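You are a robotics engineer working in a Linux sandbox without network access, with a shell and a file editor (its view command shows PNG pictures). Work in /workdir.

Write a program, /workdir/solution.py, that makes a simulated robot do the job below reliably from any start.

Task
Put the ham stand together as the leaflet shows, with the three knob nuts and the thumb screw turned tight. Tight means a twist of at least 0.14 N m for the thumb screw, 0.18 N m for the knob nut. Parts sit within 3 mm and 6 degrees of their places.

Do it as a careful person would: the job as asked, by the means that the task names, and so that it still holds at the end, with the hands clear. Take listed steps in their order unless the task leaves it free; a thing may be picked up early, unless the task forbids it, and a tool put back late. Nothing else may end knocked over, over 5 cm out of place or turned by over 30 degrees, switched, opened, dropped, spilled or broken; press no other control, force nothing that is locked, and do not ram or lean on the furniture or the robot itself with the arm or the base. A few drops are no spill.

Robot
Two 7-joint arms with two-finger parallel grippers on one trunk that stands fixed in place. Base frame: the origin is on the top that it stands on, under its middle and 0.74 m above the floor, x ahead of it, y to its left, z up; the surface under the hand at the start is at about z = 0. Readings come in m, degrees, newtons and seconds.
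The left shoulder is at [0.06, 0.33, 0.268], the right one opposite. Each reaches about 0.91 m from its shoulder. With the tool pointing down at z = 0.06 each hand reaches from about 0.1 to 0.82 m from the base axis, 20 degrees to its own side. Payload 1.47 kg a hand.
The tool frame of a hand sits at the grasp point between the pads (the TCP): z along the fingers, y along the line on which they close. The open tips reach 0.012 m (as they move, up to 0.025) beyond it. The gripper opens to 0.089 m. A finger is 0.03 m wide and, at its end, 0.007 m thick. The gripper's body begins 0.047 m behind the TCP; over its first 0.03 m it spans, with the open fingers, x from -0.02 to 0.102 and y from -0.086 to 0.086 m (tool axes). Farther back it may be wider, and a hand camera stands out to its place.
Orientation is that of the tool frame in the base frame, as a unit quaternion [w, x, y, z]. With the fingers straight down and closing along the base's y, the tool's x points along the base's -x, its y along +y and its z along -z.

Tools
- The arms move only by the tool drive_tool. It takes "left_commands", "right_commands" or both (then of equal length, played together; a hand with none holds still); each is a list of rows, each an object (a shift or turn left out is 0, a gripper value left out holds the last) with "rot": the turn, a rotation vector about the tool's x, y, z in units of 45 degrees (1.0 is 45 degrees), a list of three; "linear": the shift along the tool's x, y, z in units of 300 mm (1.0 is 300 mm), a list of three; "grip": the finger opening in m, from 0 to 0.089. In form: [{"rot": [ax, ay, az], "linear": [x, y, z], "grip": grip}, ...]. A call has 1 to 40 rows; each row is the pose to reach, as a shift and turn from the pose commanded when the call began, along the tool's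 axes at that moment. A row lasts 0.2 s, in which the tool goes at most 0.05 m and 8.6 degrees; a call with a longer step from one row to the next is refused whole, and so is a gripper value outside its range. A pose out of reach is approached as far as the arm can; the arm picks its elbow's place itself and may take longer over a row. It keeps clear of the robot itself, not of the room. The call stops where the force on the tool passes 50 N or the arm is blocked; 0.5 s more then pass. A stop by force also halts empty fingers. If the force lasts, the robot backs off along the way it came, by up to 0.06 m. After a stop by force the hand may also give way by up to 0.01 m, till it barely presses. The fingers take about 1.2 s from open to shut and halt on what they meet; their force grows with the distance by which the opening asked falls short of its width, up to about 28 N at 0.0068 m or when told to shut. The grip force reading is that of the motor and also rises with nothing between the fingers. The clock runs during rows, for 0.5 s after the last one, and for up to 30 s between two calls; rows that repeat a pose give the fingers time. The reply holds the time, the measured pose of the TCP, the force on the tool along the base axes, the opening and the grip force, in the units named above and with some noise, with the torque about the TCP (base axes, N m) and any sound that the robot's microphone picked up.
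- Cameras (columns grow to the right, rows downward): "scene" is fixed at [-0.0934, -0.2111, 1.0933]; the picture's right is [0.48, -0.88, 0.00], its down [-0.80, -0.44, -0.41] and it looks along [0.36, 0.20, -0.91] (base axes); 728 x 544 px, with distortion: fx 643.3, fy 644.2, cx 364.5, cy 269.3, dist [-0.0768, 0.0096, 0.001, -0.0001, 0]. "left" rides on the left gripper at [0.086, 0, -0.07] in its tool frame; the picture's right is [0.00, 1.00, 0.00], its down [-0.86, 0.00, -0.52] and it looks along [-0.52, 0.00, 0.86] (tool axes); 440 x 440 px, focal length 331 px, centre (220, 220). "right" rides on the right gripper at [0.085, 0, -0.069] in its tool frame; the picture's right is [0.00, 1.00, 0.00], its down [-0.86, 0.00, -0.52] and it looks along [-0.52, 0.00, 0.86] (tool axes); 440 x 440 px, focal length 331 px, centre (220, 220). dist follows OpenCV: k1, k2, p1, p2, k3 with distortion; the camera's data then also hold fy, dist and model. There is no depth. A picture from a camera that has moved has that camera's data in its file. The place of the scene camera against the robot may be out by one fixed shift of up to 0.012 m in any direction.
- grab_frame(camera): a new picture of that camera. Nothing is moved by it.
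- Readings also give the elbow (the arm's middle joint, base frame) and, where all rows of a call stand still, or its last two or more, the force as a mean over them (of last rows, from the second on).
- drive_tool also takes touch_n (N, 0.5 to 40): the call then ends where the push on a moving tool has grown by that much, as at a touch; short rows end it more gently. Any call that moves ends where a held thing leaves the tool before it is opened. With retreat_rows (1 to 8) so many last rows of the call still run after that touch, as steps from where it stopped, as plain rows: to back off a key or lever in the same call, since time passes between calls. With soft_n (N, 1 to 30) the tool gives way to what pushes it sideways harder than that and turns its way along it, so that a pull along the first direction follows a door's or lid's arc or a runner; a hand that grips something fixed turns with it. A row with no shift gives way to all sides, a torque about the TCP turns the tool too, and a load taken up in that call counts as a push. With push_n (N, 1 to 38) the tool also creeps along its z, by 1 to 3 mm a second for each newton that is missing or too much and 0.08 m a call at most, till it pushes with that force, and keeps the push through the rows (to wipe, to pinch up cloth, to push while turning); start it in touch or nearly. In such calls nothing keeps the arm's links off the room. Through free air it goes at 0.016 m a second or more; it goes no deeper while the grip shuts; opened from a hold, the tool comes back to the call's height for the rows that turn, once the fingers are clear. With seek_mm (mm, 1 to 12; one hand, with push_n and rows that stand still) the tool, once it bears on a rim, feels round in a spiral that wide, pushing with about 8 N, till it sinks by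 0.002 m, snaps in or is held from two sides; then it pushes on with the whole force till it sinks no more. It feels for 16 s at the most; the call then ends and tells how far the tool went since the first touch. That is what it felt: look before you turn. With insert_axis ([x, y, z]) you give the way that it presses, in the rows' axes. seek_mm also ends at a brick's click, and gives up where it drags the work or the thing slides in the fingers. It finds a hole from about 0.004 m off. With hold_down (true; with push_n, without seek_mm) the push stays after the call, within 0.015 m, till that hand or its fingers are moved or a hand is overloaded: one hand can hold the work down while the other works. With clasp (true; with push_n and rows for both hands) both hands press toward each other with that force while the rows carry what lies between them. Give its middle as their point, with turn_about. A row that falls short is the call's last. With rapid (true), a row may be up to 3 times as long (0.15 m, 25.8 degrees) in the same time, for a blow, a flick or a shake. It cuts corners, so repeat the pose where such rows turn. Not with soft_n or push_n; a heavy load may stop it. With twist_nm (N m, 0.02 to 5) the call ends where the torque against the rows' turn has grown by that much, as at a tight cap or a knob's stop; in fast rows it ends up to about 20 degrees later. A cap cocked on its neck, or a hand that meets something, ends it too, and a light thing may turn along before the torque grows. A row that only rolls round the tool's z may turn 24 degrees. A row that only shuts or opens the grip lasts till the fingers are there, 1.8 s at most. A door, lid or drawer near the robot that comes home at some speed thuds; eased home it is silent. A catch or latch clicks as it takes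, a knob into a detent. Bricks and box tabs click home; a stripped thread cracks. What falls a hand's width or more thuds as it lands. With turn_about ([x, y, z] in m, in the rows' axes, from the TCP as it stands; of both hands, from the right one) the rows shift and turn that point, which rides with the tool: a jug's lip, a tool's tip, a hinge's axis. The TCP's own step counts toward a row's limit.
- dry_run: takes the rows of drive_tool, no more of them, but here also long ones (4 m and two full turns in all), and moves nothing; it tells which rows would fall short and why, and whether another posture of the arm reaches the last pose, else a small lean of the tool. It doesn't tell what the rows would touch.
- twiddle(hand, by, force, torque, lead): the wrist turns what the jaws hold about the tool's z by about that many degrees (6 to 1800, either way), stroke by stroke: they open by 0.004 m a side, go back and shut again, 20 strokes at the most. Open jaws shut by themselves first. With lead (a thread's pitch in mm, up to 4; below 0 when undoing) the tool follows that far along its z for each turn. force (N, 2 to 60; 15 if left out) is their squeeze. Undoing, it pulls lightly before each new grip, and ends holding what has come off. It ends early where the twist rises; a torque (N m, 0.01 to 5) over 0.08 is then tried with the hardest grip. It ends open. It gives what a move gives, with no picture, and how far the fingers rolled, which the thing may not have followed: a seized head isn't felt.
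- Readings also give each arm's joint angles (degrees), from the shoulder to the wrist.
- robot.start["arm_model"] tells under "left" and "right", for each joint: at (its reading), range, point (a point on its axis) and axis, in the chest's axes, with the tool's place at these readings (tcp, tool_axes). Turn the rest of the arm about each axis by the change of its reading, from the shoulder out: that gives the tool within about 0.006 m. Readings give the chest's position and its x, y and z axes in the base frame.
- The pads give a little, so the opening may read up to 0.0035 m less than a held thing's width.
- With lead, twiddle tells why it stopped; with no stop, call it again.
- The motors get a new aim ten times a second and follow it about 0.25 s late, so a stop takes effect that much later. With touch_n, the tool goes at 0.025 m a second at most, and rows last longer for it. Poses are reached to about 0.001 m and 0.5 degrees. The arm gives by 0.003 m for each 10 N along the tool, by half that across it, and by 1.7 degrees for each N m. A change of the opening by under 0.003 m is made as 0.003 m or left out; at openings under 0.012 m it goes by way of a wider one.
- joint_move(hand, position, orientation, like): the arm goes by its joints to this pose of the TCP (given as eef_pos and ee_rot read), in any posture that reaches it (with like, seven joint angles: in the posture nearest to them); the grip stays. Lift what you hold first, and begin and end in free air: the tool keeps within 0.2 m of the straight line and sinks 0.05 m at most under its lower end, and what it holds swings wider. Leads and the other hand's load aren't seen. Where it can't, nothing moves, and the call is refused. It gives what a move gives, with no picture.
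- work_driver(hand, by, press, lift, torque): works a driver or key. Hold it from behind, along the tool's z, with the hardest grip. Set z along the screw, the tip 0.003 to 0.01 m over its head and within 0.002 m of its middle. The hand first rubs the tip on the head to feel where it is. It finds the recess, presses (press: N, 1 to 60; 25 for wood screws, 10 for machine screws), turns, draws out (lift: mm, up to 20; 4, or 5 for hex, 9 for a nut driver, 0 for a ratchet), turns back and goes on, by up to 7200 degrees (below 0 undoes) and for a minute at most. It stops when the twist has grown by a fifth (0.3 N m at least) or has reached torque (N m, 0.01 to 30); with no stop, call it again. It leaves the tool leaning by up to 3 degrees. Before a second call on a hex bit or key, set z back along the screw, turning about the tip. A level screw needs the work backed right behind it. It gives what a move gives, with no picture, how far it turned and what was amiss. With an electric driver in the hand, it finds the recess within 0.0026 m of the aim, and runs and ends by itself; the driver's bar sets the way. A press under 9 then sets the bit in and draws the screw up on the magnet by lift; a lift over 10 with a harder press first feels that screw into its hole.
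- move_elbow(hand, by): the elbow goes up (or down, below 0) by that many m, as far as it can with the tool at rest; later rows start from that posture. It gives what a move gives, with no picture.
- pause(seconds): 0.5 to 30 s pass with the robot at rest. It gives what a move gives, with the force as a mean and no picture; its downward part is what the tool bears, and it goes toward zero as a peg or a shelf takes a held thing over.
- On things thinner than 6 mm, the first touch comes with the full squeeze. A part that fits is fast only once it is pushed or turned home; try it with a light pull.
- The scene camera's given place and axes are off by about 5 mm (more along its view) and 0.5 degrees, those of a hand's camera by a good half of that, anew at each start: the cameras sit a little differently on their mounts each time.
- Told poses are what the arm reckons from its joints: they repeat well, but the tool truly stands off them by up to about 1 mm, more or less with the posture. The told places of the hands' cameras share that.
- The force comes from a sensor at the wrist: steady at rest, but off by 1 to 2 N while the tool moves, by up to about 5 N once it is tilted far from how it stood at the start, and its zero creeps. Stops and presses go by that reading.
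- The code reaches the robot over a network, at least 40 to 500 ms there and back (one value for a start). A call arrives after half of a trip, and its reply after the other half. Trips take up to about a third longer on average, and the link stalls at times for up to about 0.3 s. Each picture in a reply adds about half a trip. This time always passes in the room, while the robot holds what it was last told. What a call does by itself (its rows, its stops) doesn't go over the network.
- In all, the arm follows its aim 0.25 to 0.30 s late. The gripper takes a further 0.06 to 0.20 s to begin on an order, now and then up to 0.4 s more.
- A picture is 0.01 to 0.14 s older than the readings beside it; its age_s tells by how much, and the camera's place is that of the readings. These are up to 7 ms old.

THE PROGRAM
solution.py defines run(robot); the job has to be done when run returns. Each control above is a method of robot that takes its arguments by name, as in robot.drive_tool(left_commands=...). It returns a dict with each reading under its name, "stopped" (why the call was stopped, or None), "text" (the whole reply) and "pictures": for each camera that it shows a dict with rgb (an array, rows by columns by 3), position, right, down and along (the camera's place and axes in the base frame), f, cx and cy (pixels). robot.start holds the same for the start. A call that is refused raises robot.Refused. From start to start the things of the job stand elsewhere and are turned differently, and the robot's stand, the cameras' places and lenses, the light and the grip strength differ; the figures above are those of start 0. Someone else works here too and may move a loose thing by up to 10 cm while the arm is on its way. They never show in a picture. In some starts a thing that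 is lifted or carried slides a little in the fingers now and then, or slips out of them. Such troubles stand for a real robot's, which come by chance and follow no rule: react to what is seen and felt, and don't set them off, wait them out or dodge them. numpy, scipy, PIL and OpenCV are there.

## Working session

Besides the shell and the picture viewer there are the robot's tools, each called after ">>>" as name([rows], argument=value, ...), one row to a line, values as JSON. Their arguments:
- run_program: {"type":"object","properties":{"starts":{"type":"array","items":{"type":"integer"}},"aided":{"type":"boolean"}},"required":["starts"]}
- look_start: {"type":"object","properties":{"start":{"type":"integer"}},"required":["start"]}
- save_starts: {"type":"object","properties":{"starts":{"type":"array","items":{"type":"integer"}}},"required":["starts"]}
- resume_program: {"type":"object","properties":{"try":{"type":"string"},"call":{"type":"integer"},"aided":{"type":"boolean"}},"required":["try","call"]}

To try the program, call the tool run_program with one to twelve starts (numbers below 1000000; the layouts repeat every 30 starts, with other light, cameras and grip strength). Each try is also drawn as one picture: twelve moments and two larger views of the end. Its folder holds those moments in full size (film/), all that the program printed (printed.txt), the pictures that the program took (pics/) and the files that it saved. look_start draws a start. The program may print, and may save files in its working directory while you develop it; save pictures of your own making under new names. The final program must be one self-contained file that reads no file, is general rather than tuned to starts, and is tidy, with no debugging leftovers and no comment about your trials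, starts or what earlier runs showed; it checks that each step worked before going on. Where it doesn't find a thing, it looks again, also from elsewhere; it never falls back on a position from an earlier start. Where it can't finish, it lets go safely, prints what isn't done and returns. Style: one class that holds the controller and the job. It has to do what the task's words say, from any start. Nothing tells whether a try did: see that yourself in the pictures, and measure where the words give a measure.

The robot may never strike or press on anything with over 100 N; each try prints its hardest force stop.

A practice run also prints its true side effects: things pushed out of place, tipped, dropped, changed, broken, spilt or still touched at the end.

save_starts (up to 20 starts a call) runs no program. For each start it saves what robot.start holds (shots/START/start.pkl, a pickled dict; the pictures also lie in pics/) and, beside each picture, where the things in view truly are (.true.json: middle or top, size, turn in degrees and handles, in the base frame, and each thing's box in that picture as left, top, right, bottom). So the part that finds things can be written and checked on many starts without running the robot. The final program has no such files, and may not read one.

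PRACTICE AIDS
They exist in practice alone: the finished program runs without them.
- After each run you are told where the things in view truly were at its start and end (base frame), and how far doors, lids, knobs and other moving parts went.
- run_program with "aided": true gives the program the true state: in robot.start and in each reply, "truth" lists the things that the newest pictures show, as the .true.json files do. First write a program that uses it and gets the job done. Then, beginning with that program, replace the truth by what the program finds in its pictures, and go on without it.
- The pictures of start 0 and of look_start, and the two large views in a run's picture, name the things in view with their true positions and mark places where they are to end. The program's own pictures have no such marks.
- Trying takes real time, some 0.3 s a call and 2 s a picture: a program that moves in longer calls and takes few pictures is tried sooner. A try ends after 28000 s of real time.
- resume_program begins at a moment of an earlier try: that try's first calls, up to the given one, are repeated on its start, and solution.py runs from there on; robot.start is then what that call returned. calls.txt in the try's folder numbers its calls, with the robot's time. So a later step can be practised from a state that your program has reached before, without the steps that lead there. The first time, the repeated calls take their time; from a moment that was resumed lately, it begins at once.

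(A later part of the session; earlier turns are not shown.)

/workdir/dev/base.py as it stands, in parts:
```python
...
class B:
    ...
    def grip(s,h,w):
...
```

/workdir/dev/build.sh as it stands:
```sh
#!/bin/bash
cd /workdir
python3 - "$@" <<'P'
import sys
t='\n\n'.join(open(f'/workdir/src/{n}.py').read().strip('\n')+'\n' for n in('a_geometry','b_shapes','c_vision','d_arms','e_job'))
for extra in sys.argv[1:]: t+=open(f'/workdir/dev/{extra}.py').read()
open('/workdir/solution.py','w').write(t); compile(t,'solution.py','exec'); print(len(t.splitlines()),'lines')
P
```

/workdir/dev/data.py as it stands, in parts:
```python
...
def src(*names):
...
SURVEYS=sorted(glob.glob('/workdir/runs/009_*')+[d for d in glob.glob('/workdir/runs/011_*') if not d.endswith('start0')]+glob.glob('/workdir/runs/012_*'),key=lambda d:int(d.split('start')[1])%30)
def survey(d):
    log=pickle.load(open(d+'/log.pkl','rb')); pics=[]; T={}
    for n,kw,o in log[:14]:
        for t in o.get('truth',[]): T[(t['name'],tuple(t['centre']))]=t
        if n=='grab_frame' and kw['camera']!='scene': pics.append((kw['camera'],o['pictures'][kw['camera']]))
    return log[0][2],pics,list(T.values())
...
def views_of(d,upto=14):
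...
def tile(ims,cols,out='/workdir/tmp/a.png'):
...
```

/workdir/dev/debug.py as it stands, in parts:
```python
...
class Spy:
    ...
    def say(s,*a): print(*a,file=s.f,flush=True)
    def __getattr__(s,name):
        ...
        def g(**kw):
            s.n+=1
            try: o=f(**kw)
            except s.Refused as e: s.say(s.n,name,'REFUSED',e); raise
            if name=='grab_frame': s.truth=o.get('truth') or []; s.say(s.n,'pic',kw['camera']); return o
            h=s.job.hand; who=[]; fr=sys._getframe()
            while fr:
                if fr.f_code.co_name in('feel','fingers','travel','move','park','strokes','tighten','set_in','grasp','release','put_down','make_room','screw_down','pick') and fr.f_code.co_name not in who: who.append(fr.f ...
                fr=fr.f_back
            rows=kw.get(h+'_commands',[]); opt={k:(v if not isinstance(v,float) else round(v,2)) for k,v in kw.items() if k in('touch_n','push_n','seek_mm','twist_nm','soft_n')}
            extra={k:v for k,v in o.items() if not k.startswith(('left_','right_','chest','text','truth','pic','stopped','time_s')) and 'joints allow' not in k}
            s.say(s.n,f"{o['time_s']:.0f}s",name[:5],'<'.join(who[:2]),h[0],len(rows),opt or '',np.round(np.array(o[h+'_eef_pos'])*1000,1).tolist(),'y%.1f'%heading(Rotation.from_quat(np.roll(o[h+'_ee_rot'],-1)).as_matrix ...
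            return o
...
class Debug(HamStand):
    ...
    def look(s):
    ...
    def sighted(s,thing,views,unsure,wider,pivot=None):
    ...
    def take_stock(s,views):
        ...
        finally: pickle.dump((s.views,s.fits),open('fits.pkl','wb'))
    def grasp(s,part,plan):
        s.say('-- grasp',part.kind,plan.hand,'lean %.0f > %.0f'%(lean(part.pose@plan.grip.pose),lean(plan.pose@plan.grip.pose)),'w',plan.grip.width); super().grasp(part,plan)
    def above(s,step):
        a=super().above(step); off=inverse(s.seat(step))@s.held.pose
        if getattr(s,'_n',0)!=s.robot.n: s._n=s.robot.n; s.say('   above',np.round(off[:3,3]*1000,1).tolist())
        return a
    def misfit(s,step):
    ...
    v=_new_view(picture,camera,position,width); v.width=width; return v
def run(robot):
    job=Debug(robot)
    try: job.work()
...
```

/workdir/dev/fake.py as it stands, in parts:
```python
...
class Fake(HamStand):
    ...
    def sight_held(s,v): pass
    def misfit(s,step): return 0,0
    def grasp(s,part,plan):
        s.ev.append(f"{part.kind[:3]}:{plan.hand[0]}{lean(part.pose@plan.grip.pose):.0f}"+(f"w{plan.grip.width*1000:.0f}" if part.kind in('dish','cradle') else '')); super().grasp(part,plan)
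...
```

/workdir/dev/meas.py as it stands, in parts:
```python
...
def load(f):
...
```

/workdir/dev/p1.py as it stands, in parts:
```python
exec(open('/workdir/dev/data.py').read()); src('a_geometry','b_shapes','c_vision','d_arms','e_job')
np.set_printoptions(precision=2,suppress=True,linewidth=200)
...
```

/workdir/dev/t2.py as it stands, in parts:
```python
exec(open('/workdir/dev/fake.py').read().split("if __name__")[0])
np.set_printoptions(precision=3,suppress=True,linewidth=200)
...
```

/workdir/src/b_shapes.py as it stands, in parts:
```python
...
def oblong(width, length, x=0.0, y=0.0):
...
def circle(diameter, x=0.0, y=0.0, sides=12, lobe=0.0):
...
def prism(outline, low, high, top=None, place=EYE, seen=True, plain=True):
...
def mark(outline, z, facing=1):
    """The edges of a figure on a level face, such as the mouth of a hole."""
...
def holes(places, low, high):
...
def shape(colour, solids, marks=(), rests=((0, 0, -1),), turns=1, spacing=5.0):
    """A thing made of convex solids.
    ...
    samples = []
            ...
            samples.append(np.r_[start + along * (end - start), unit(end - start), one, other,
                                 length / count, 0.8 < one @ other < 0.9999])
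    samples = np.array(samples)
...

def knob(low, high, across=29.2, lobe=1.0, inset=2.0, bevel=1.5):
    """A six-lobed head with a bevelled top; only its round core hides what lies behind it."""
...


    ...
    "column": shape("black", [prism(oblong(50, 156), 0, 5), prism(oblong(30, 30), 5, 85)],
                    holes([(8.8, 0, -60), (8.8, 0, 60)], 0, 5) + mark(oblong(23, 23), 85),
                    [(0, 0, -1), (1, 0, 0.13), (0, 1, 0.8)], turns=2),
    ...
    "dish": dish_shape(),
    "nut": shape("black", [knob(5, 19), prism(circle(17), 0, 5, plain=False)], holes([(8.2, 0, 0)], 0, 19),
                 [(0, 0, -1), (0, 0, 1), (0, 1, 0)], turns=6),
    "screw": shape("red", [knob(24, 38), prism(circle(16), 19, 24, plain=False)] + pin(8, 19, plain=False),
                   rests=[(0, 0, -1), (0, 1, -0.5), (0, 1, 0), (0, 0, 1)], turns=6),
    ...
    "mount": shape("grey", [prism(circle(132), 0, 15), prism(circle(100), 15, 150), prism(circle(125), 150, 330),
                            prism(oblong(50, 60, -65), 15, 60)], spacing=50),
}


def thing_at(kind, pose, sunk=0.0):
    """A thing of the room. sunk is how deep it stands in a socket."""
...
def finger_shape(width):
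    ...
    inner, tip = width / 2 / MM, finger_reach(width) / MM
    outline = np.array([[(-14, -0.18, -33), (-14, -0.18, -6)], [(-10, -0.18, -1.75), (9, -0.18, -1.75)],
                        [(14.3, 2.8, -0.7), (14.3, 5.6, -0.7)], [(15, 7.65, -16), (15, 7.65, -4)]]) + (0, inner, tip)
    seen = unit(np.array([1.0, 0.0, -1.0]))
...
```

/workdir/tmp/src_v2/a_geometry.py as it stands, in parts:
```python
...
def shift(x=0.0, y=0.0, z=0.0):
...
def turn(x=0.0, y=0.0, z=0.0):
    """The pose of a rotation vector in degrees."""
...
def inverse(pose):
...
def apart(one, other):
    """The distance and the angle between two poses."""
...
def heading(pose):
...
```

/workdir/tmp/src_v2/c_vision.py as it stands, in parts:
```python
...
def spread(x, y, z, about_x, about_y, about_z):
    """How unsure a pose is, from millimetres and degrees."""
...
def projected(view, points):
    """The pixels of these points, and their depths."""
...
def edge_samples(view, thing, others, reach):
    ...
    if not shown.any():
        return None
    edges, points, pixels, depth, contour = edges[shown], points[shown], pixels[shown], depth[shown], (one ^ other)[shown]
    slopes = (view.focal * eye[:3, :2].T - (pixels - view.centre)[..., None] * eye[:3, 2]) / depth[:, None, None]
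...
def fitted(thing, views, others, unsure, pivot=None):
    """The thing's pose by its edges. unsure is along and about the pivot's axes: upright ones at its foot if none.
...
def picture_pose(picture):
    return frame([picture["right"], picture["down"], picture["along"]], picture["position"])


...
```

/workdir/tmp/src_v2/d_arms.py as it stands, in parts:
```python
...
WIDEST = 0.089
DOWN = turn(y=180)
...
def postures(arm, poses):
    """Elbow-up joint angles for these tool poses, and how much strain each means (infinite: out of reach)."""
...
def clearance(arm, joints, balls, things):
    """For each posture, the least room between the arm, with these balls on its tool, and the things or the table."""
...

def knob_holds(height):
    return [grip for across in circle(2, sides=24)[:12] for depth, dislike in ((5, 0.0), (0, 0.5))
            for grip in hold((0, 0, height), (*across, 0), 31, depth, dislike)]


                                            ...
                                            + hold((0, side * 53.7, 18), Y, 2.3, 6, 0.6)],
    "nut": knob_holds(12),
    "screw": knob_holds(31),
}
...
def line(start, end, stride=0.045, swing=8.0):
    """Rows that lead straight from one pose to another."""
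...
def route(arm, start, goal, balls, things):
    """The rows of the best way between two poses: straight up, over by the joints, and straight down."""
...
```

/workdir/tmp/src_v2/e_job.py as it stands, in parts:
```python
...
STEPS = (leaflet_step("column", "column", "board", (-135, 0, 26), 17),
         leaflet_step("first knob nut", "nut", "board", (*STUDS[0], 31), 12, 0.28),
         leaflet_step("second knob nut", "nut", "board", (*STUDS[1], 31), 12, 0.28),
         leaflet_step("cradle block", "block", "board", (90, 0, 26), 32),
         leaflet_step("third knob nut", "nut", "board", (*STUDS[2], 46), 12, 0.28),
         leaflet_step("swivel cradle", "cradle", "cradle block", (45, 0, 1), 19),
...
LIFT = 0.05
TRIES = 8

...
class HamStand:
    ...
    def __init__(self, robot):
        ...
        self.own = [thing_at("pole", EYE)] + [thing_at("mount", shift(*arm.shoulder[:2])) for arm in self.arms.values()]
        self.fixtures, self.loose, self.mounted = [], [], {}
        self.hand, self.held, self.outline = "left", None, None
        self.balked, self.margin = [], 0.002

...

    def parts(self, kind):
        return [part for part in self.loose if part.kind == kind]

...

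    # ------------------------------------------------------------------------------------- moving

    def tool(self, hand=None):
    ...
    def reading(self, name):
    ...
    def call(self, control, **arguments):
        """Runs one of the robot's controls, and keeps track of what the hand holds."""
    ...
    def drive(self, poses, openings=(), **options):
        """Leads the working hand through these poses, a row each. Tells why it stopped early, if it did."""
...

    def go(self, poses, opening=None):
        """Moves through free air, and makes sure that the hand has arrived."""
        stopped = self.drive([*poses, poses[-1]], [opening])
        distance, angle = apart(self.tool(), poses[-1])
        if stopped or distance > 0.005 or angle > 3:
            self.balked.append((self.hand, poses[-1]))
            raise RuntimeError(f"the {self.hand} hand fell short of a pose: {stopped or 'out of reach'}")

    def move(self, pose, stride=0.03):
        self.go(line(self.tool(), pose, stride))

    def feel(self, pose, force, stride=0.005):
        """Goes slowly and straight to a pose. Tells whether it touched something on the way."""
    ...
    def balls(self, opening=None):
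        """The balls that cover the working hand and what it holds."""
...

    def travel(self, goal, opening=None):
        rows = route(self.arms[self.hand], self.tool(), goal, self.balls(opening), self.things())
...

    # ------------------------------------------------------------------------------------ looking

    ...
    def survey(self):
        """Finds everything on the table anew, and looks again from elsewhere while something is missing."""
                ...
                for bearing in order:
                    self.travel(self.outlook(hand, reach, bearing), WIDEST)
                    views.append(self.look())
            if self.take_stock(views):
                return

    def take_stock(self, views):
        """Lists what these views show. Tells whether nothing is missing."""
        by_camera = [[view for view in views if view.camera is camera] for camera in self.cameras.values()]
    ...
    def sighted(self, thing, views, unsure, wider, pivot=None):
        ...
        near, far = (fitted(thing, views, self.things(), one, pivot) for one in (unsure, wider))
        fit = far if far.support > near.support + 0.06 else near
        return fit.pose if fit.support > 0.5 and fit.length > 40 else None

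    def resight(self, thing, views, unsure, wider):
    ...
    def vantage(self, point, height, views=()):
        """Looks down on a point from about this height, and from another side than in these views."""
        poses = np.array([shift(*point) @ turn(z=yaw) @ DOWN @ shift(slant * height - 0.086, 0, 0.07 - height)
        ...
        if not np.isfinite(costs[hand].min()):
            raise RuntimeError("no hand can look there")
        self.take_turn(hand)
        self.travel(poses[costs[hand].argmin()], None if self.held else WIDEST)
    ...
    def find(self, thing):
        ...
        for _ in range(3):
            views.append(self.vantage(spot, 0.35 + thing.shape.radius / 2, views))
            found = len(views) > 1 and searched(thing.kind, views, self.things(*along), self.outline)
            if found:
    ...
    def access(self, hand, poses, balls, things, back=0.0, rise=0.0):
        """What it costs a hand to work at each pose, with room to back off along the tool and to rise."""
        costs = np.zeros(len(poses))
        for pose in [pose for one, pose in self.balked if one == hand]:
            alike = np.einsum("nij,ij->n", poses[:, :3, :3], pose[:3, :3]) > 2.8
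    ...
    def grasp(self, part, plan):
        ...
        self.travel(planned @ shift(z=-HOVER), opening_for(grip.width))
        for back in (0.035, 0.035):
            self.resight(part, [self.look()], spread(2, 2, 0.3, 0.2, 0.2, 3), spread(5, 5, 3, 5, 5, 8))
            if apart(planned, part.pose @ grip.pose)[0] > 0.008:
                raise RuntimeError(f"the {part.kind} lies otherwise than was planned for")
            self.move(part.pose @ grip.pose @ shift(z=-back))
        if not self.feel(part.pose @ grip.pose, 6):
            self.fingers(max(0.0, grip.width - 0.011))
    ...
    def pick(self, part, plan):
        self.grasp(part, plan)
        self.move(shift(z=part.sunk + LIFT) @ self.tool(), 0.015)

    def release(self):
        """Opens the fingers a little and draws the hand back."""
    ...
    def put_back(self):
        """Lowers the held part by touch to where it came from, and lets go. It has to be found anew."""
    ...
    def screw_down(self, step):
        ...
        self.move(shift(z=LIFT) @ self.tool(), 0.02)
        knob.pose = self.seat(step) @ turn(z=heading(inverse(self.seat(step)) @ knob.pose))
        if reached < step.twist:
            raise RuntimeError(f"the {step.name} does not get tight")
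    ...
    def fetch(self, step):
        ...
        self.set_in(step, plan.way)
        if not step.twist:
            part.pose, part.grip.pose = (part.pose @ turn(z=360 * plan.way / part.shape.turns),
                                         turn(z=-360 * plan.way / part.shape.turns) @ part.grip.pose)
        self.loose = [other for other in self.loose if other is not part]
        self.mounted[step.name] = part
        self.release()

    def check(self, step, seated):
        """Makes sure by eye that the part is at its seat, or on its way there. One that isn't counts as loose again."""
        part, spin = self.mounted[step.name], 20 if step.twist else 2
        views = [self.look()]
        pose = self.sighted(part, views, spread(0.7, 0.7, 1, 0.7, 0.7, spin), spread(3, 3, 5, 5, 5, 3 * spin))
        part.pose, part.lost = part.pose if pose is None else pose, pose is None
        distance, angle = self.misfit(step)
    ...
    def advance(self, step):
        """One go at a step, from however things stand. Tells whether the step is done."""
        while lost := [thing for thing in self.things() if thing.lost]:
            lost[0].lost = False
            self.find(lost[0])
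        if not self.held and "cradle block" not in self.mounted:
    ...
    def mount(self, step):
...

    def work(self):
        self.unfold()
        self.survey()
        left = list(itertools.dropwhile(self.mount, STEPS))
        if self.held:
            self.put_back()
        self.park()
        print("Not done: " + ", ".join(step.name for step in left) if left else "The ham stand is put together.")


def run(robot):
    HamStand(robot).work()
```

View /workdir/runs/013_start6/film.png

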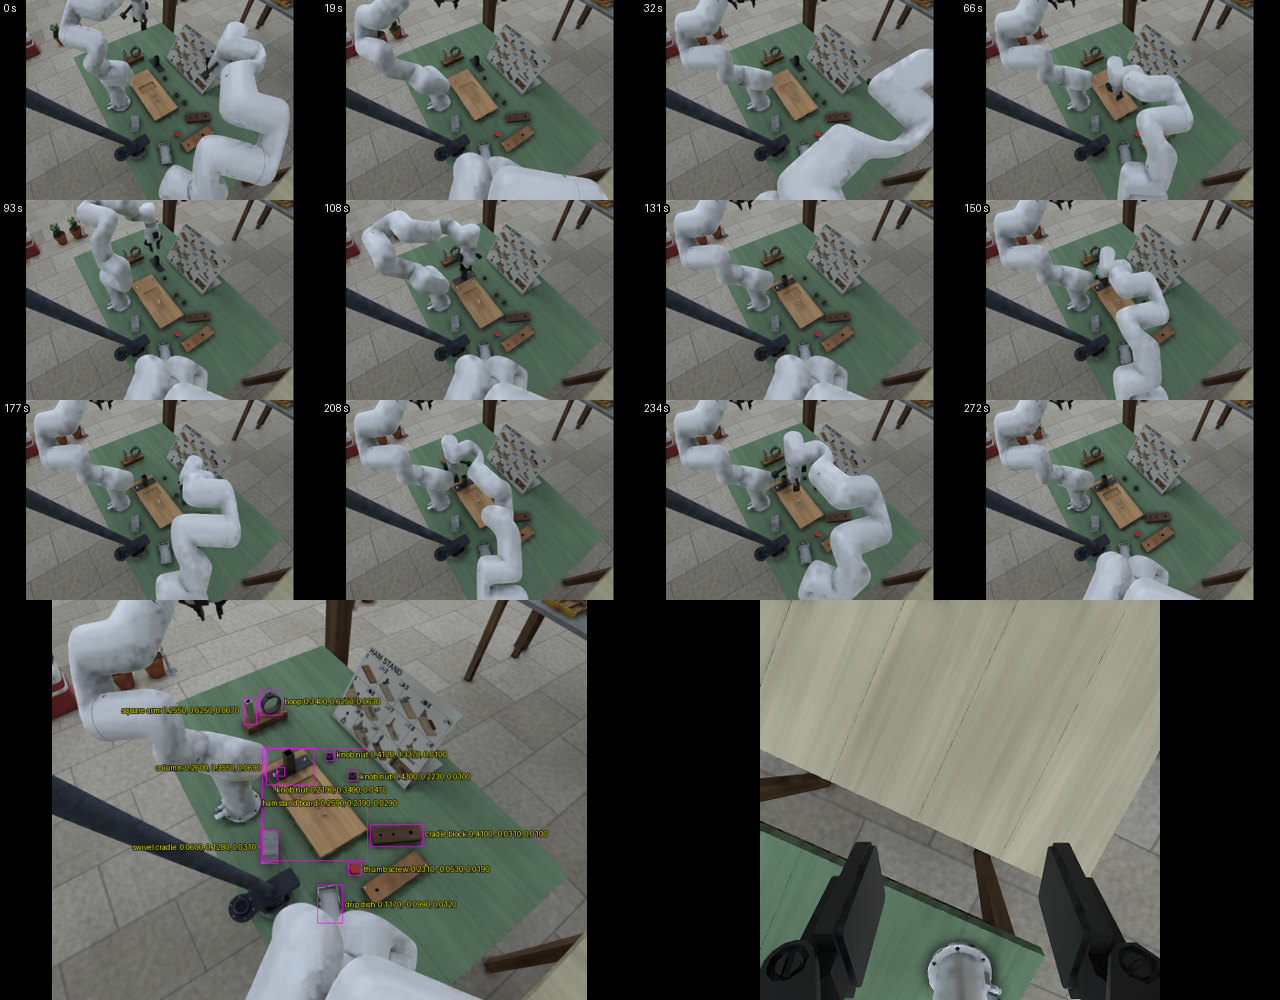

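```bash
cd /workdir; export OMP_NUM_THREADS=1 OPENBLAS_NUM_THREADS=1
cat > dev/p2.py <<'E'
exec(open('/workdir/dev/data.py').read()); src('a_geometry','b_shapes','c_vision','d_arms','e_job')
ims=[]
for d in SURVEYS:
    log=pickle.load(open(d+'/log.pkl','rb')); P=[(kw['camera'],o['pictures'][kw['camera']]) for n,kw,o in log[:14] if n=='grab_frame' and kw['camera']!='scene']
    for h,s in (('left',1),('right',-1)):
        p=max([p for c,p in P if c==h],key=lambda p:s*p['position'][1]); im=cv2.resize(p['rgb'][:,:,::-1],(170,170),interpolation=cv2.INTER_AREA); cv2.putText(im,d.split('start')[1]+h[0],(2,12),0,.45,(0,255,255)); ims.append(im)
tile(ims,10)
E
python3 dev/p2.py
```

```text
(no output)
```

View /workdir/tmp/a.png

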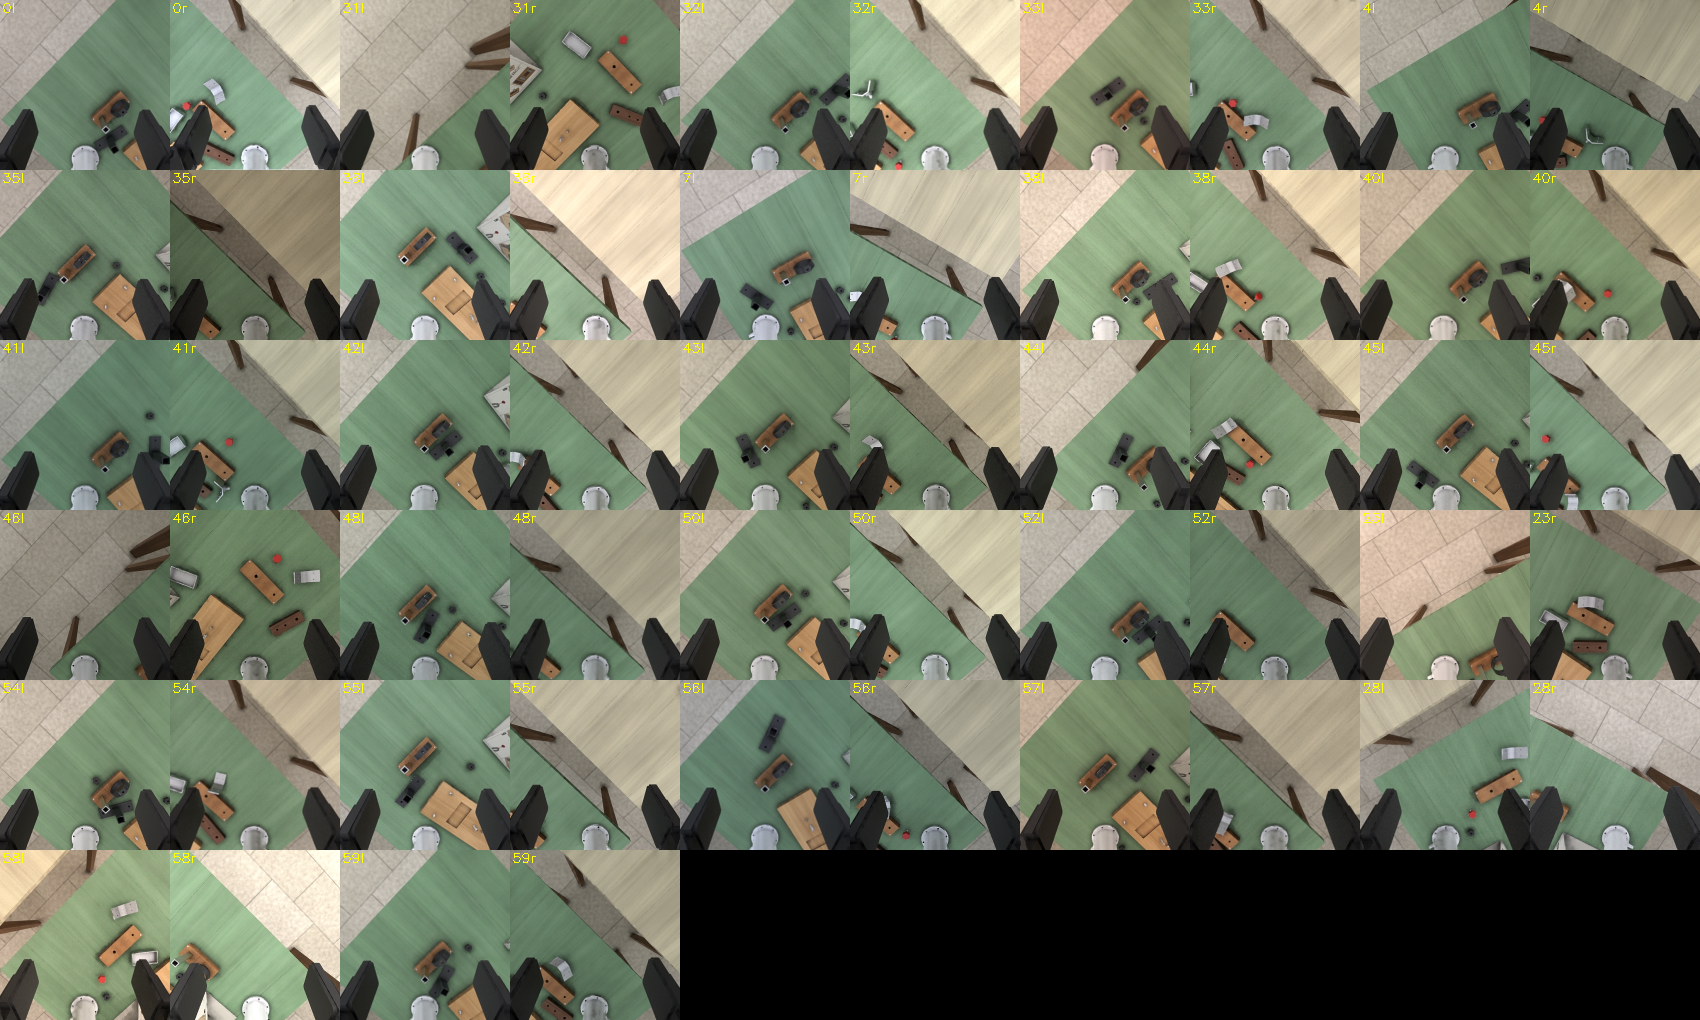

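```bash
cd /workdir; export OMP_NUM_THREADS=1 OPENBLAS_NUM_THREADS=1
cat > dev/p3.py <<'E'
exec(open('/workdir/dev/data.py').read()); src('a_geometry','b_shapes','c_vision','d_arms','e_job')
ims=[]
for d in [d for d in SURVEYS if d.endswith(('start31','start46'))]:
    V,cams,T=views_of(d); L=[v for v in V if v.hand=='left'][-2:]
    for v in L:
        im=v.rgb[:,:,::-1].copy()
        for x in np.arange(0,1.61,.2):
            for y in np.arange(.2,1.61,.2):
                q=projected(v,np.array([x,y,-.74]))[0].astype(int); cv2.circle(im,tuple(q),2,(255,0,255),-1); cv2.putText(im,'%d,%d'%(round(x*10),round(y*10)),tuple(q+3),0,.3,(0,255,255))
        ims.append(im)
    ims.append(cv2.resize(cv2.imread(f"/workdir/shots/{int(d.split('start')[1])%30}/pics/000_scene.png"),(589,440))[:,:440])
tile(ims,3)
E
python3 dev/p3.py
```

```text
(no output)
```

View /workdir/tmp/a.png

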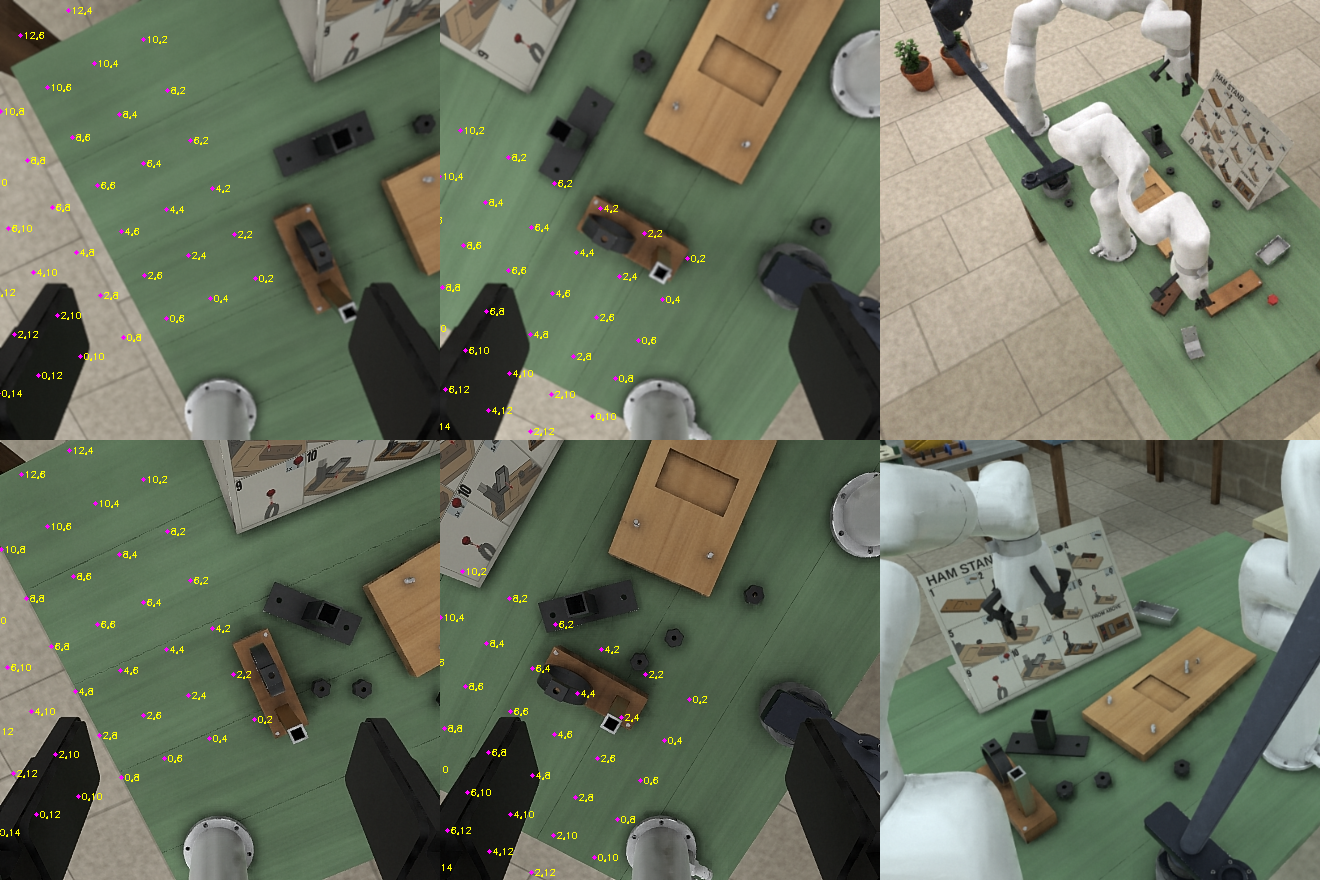

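```bash
cd /workdir; export OMP_NUM_THREADS=1 OPENBLAS_NUM_THREADS=1
cat > dev/ed.py <<'E'
def sub(name,*pairs):
    p=f'/workdir/src/{name}.py'; s=open(p).read()
    for a,b in zip(pairs[::2],pairs[1::2]):
        assert s.count(a)==1,(s.count(a),a)
        s=s.replace(a,b)
    open(p,'w').write(s)
def span(name,a,b,new):
    p=f'/workdir/src/{name}.py'; s=open(p).read(); assert s.count(a)==1,(s.count(a),a); i=s.index(a); j=s.index(b,i+1) if b else len(s)
    open(p,'w').write(s[:i]+new+s[j:])
E
python3 - <<'E'
exec(open('dev/ed.py').read())
sub('b_shapes',
'length / count, 0.8 < one @ other < 0.9999])','length / count, one is not other and one @ other > 0.8])',
'def knob(low, high, across=29.2, lobe=1.0, inset=2.0, bevel=1.5):','def knob(low, high, across, lobe=1.14, inset=2.64, bevel=1.6):',
'[knob(5, 19), prism(circle(17), 0, 5, plain=False)], holes([(8.2, 0, 0)], 0, 19)','[knob(7.4, 19, 29.7), prism(circle(17), 0, 7.4, plain=False)], holes([(8.8, 0, 0)], 0, 19)',
'[knob(24, 38), prism(circle(16), 19, 24, plain=False)]','[knob(26, 38, 31.5), prism(circle(16), 19, 26, plain=False)]',
'+ mark(oblong(23, 23), 85),','+ mark(oblong(23, 23), 85) + mark(oblong(30.2, 30.2), 5),',
'''prism(oblong(50, 60, -65), 15, 60)], spacing=50),
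''','''prism(oblong(50, 60, -65), 15, 60)], spacing=50),
    "limb": shape("grey", [prism(circle(160), 300, 620, circle(170, 130)), prism(oblong(500, 160, 370), 470, 680)], spacing=50),
''',
'[[(-14, -0.18, -33), (-14, -0.18, -6)], [(-10, -0.18, -1.75), (9, -0.18, -1.75)],','[[(-14, -0.2, -33), (-14, -0.2, -6)], [(-10, -0.2, -1.75), (9, -0.2, -1.75)],',
'[(15, 7.65, -16), (15, 7.65, -4)]','[(15, 7.7, -16), (15, 7.7, -4)]')
sub('d_arms','"nut": knob_holds(12),\n    "screw": knob_holds(31),','"nut": knob_holds(12, 31),\n    "screw": knob_holds(31, 32),',
'def knob_holds(height):','def knob_holds(height, width):','(*across, 0), 31, depth','(*across, 0), width, depth')
sub('e_job','TRIES = 8','TRIES = 12',
'''        self.fixtures, self.loose, self.mounted = [], [], {}
''','''        self.aside = {hand: shift(*arm.shoulder[:2]) @ turn(z=80 * np.sign(arm.shoulder[1])) for hand, arm in self.arms.items()}
        self.fixtures, self.loose, self.mounted = [], [], {}
''',
'''    def parts(self, kind):''','''    def parked(self, hand):
        """The other arm, as it stands while this hand works."""
        return [thing_at("limb", pose) for other, pose in self.aside.items() if other != hand]

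    def parts(self, kind):''',
'''    # ------------------------------------------------------------------------------------- moving
''','''    def assume(self, step, height=0.0):
        """Notes a step's part as being so far over its seat; a knob keeps its turn."""
        part, seat = self.mounted[step.name], self.seat(step)
        part.pose = seat @ shift(z=height) @ turn(z=heading(inverse(seat) @ part.pose) if step.twist else 0)

    # ------------------------------------------------------------------------------------- moving
''')
span('e_job','    def go(self','    def move(self','''    def go(self, poses, opening=None):
        """Moves through free air. A hand that doesn't arrive goes back a little on its way."""
        way = [self.tool(), *poses]
        stopped = self.drive([*poses, poses[-1]], [opening])
        gaps = [np.dot(apart(self.tool(), pose), (1, 0.002)) for pose in way]
        if stopped or gaps[-1] > 0.008:
            self.balked.append((self.hand, poses[-1]))
            back = way[np.argmin(gaps)::-1][:4]
            self.drive(line(self.tool(), back[0]) + back[1:])
            raise RuntimeError(f"the {self.hand} hand fell short of a pose: {stopped or 'out of reach'}")

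''')
span('e_job','    def travel(self','    # ------------------------------------------------------------------------------------ looking','''    def repose(self, pose):
        """Goes by the joints to a pose, into the elbow-up posture that all planning takes for granted."""
        x, y, z, w = Rotation.from_matrix(pose[:3, :3]).as_quat().tolist()
        self.call("joint_move", hand=self.hand, position=pose[:3, 3].tolist(), orientation=[w, x, y, z],
                  like=postures(self.arms[self.hand], pose[None])[0][0].tolist())

    def travel(self, goal, opening=None):
        """Goes to a pose round all that is in the way, and raises the elbow again if it has strayed."""
        arm, things = self.arms[self.hand], self.things() + self.parked(self.hand)
        rows = route(arm, self.tool(), goal, self.balls(opening), things)
        if not rows:
            self.balked.append((self.hand, goal))
            raise RuntimeError(f"there is no free way for the {self.hand} hand")
        self.go(rows, opening)
        change = np.linspace(self.reading("joint angles"), postures(arm, goal[None])[0][0], 7)
        if abs(change[0, 2]) > 25 and clearance(arm, change, self.balls(), things).min() > 0.012:
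            self.repose(goal)

    def outlook(self, reach, bearing):
        """The pose from which the hand sees the table round its shoulder; a bearing above 0 is outward."""
        shoulder = self.arms[self.hand].shoulder
        eye = shift(*shoulder[:2], 0.55) @ turn(z=bearing * np.sign(shoulder[1])) @ shift(reach)
        return eye @ turn(z=180) @ turn(y=23) @ DOWN @ shift(*-self.cameras[self.hand].mount[:3, 3])

    def park(self):
        self.travel(self.aside[self.hand] @ shift(0.55, 0, 0.35) @ turn(z=180) @ DOWN)

    def take_turn(self, hand):
        if hand != self.hand:
            self.park()
            self.hand = hand

    def unfold(self):
        """Leaves the right arm parked, and the left one over the table."""
        self.repose(self.outlook(0.42, 45))
        self.take_turn("left")
        self.repose(self.outlook(0.42, -25))

''')
sub('e_job','self.hand, self.held, self.outline = "left", None, None','self.hand, self.held, self.outline = "right", None, None',
'self.outlook(hand, reach, bearing), WIDEST','self.outlook(reach, bearing), WIDEST',
'''            if self.take_stock(views):
                return
''','''            if self.take_stock(views):
                return
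        if "board" not in self.mounted or self.mounted["board"].lost:
            raise RuntimeError("the board is not to be seen")
''',
'''        fit = far if far.support > near.support + 0.06 else near
''','''        fit = far if far.support > max(near.support + 0.06, 0.6) else near
''',
'''        """Looks down on a point from about this height, and from another side than in these views."""''',
'''        """A view down on a point from about this height, and from another side than these views; None if there is none."""''',
'''            raise RuntimeError("no hand can look there")
''','''            return None
''',
'''            views.append(self.vantage(spot, 0.35 + thing.shape.radius / 2, views))
''','''            views += filter(None, [self.vantage(spot, 0.35 + thing.shape.radius / 2, views)])
''',
'''        costs = np.zeros(len(poses))
        for pose in [pose for one''','''        costs, things = np.zeros(len(poses)), things + self.parked(hand)
        for pose in [pose for one''',
'''        for back in (0.035, 0.035):
            self.resight(part, [self.look()], spread(2, 2, 0.3, 0.2, 0.2, 3), spread(5, 5, 3, 5, 5, 8))
''','''        for unsure in (2.0, 1.0):
            self.resight(part, [self.look()], spread(unsure, unsure, 0.15, 0.1, 0.1, 1.5 * unsure), spread(5, 5, 3, 5, 5, 8))
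''','''            self.move(part.pose @ grip.pose @ shift(z=-back))
''','''            self.move(part.pose @ grip.pose @ shift(z=-0.035))
''',
'''        self.grasp(part, plan)
        self.move(shift(z=part.sunk + LIFT) @ self.tool(), 0.015)
''','''        """Grips the part and lifts it; out of a socket by feel."""
        self.grasp(part, plan)
        clear = shift(z=part.sunk + LIFT) @ self.tool()
        if part.sunk and self.feel(shift(z=part.sunk) @ self.tool(), 12):
            part.lost = True
            self.release()
            raise RuntimeError(f"the {part.kind} is stuck")
        self.move(clear, 0.015)
''',
'''        knob.pose = self.seat(step) @ turn(z=heading(inverse(self.seat(step)) @ knob.pose))
        if reached''','''        self.assume(step)
        if reached''',
'''        if not step.twist:
            part.pose, part.grip.pose = (part.pose @ turn(z=360 * plan.way / part.shape.turns),
                                         turn(z=-360 * plan.way / part.shape.turns) @ part.grip.pose)
        self.loose = [other for other in self.loose if other is not part]
        self.mounted[step.name] = part
''','''        self.loose = [other for other in self.loose if other is not part]
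        self.mounted[step.name] = part
        self.assume(step, self.above(step) if step.twist else 0.0)
''',
'''        part, spin = self.mounted[step.name], 20 if step.twist else 2
        views = [self.look()]
        pose = self.sighted(part, views, spread(0.7, 0.7, 1, 0.7, 0.7, spin), spread(3, 3, 5, 5, 5, 3 * spin))
''','''        part, views = self.mounted[step.name], [self.look()]
        if step.twist:
            turned = [thing_at(part.kind, part.pose @ turn(z=yaw)) for yaw in range(0, 60, 12)]
            part.pose = max(turned, key=lambda one: fitted(one, views, self.things(part), spread(0.5, 0.5, 1, 0.3, 0.3, 4)).support).pose
        pose = self.sighted(part, views, spread(0.7, 0.7, 1, 0.7, 0.7, 3), spread(3, 3, 5, 5, 5, 6))
''',
'''            lost[0].lost = False
''','',
)
span('e_job','    def work(self):','def run(robot)','''    def work(self):
        left = STEPS
        try:
            self.unfold()
            self.survey()
            left = list(itertools.dropwhile(self.mount, STEPS))
            if self.held:
                self.put_back()
            self.park()
        except RuntimeError as trouble:
            print(trouble)
        print("Not done: " + ", ".join(step.name for step in left) if left else "The ham stand is put together.")


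''')
s=open('dev/debug.py').read()
s=s.replace("'j3',o[h+'_joint angles'][2],","'j',[round(a) for a in o[h+'_joint angles'][1:4]],")
s=s.replace("    def grasp(s,part,plan):","""    def mount(s,step):
        if step.on not in s.mounted: return True
        ok=super().mount(step)
        if not ok:
            s.say('!!!! FAILED',step.name); print('FAILED',step.name)
            if s.held: s.put_back()
        return True
    def grasp(s,part,plan):""")
s=s.replace("s.say('   above',np.round(off[:3,3]*1000,1).tolist())","s.say('   above',np.round(off[:3,3]*1000,1).tolist())")
s+="TRIES=6\n"
open('dev/debug.py','w').write(s)
s=open('dev/fake.py').read()
s=s.replace("    def misfit(s,step): return 0,0\n","    def check(s,step,seated): pass\n")
open('dev/fake.py','w').write(s)
E
(python3 dev/t3.py 'range(0,27,2)' > tmp/t3a.txt 2>&1 &) ; python3 dev/fake.py '[0,1,2,4,6,8,10,14,24,28]' 2>&1 | cut -c1-260; sleep 45; cat tmp/t3a.txt
```

```text
column: there is no free way for the right hand
The ham stand is put together.
0 697s cpu9 col:r0 col:r0>0 nut:r0>0/r75 nut:r0>0/r75 blo:l0>0 nut:r0>0/r158 cra:r0w44>0 arm:l0>0 hoo:l0>0 scr:r0>0/r158 dis:r0w2>0
The ham stand is put together.
1 719s cpu10 col:l0>0 nut:l0>0/l68 nut:r0>0/r68 blo:r30>30 nut:l15>15/l158 cra:r15w44>15 arm:r0>0 hoo:r0>0 scr:r0>0/r158 dis:r0w2>0
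The ham stand is put together.
2 708s cpu8 col:l0>0 nut:r0>0/r68 nut:l0>0/l68 blo:l0>0 nut:l0>0/l158 cra:r45w4>61 arm:l0>0 hoo:l0>0 scr:l0>0/l158 dis:l0w2>0
The ham stand is put together.
4 737s cpu9 col:l0>0 nut:r0>0/r75 nut:r0>0/r75 blo:l0>0 nut:r0>0/r158 cra:r45w4>table0 cra:r0w44>0 arm:l0>0 hoo:l0>0 scr:r0>0/r158 dis:r0w2>0
The ham stand is put together.
6 749s cpu21 boa:r0(70,5) col:l0>0 nut:r0>0/r60 nut:l0>0/l60 blo:r0>0 nut:l0>0/l158 cra:r0w44>0 arm:l0>0 hoo:l0>0 scr:l0>0/l158 dis:l0w2>0
The ham stand is put together.
8 719s cpu9 col:l0>0 nut:r0>0/r75 nut:r0>0/r75 blo:l0>0 nut:r0>0/r158 cra:r0w44>0 arm:l0>0 hoo:l0>0 scr:r48>15/r158 dis:r0w2>0
The ham stand is put together.
10 706s cpu9 col:l0>0 nut:r0>0/r75 nut:r0>0/r75 blo:l0>0 nut:r0>0/r158 cra:r0w44>0 arm:l0>0 hoo:l0>0 scr:r30>30/r158 dis:r0w2>0
The ham stand is put together.
14 721s cpu12 boa:r0(14,5) col:l15>15 nut:l0>0/l68 nut:l0>0/l68 blo:l0>0 nut:r0>0/r158 cra:r0w44>0 arm:r0>0 hoo:l0>0 scr:l15>15/l158 dis:r0w2>0
The ham stand is put together.
24 689s cpu10 col:r0>0 nut:r0>0/r75 nut:r0>0/r75 blo:l0>0 nut:l0>0/l158 cra:r22w44>30 arm:l0>0 hoo:l0>0 scr:l0>0/l158 dis:r0w2>0
The ham stand is put together.
28 689s cpu10 col:r0>0 nut:r0>0/r75 nut:r0>0/r75 blo:l0>0 nut:r15>15/r158 cra:l0w44>0 arm:r0>0 hoo:r0>0 scr:r15>15/r158 dis:l0w2>0
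0 True 9s boa1.0 arm1.5 hoo2.3 col1.1 blo0.8 dis0.5 cra0.9 scr0.5 nut0.9 nut1.5 nut0.9
32 True 9s boa1.0 arm0.9 hoo0.9 col0.6 blo1.2 dis1.0 cra0.6/t90/z22 scr0.7 nut1.2 nut1.6 nut1.1
4 True 9s boa0.9 arm0.8 hoo1.0 col1.2 blo0.9 dis0.6 cra0.5/t90/z22 scr0.3 nut0.8 nut0.6 nut1.0
36 True 9s boa1.5 arm1.7 hoo1.6 col1.1 blo1.8 dis1.1 cra1.3 scr0.9 nut1.3 nut1.6 nut1.3
38 True 9s boa0.4 arm1.1 hoo1.5 col0.8 blo0.4 dis0.4 cra0.7 scr0.8/t63/z3 nut0.7 nut0.6 nut0.6
41 True 9s boa0.7 arm1.0 hoo1.0 col0.7 blo1.4 dis1.6 cra0.3/t90/z22 scr1.2 nut0.7 nut0.7 nut0.6
43 True 9s boa0.7 arm1.1 hoo0.9 col0.9 blo0.8 dis0.8 cra0.8 scr0.8 nut0.7 nut1.0 nut0.8
45 True 9s boa0.4 arm1.5 hoo1.2 col0.5 blo0.6 dis0.4 cra0.7 scr0.3 nut1.1 nut0.9 nut1.0
48 True 9s boa0.9 arm1.3 hoo2.1 col0.9 blo1.3 dis0.7 cra1.8 scr0.4 nut0.9 nut2.0 nut1.3
52 True 9s boa0.7 arm0.8 hoo0.6 col0.8 blo1.2 dis1.0 cra0.8 scr1.4 nut1.2 nut1.4 nut1.0
54 True 9s boa0.3 arm1.3 hoo1.4 col0.8 blo0.6 dis2.3 cra1.6/t52/z4 scr0.6 nut0.9 nut0.5 nut0.7
56 True 9s boa0.4 arm0.2 hoo0.3 col0.6 blo0.4 dis0.6 cra1.0 scr0.1 nut0.6 nut0.8 nut0.6
28 True 9s boa0.4 arm1.6 hoo1.2 col1.4 blo0.4 dis0.1 cra1.3 scr0.2 nut1.2 nut1.0 nut0.6
59 True 9s boa1.3 arm1.4 hoo1.6 col0.9 blo0.8 dis1.1 cra0.8 scr1.5 nut1.1 nut1.4 nut1.3
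```

```bash
cd /workdir; python3 - <<'E'
exec(open('dev/ed.py').read())
sub('e_job','''        while lost := [thing''','''        if "board" not in self.mounted:
            self.survey()
        while lost := [thing''','''            self.unfold()
            self.survey()
''','''            self.unfold()
''')
s=open('dev/debug.py').read()
s=s.replace("if step.on not in s.mounted: return True","if s.mounted and step.on not in s.mounted: return True")
open('dev/debug.py','w').write(s)
E
OMP_NUM_THREADS=1 python3 dev/fake.py '[3]'; dev/build.sh debug
```

```text
The ham stand is put together.
3 723s cpu9 col:l0>0 nut:r0>0/r75 nut:l0>0/l68 blo:l0>0 nut:r0>0/r158 cra:r15w44>15 arm:l0>0 hoo:l0>0 scr:r0>0/r158 dis:r0w2>0
1618 lines
```

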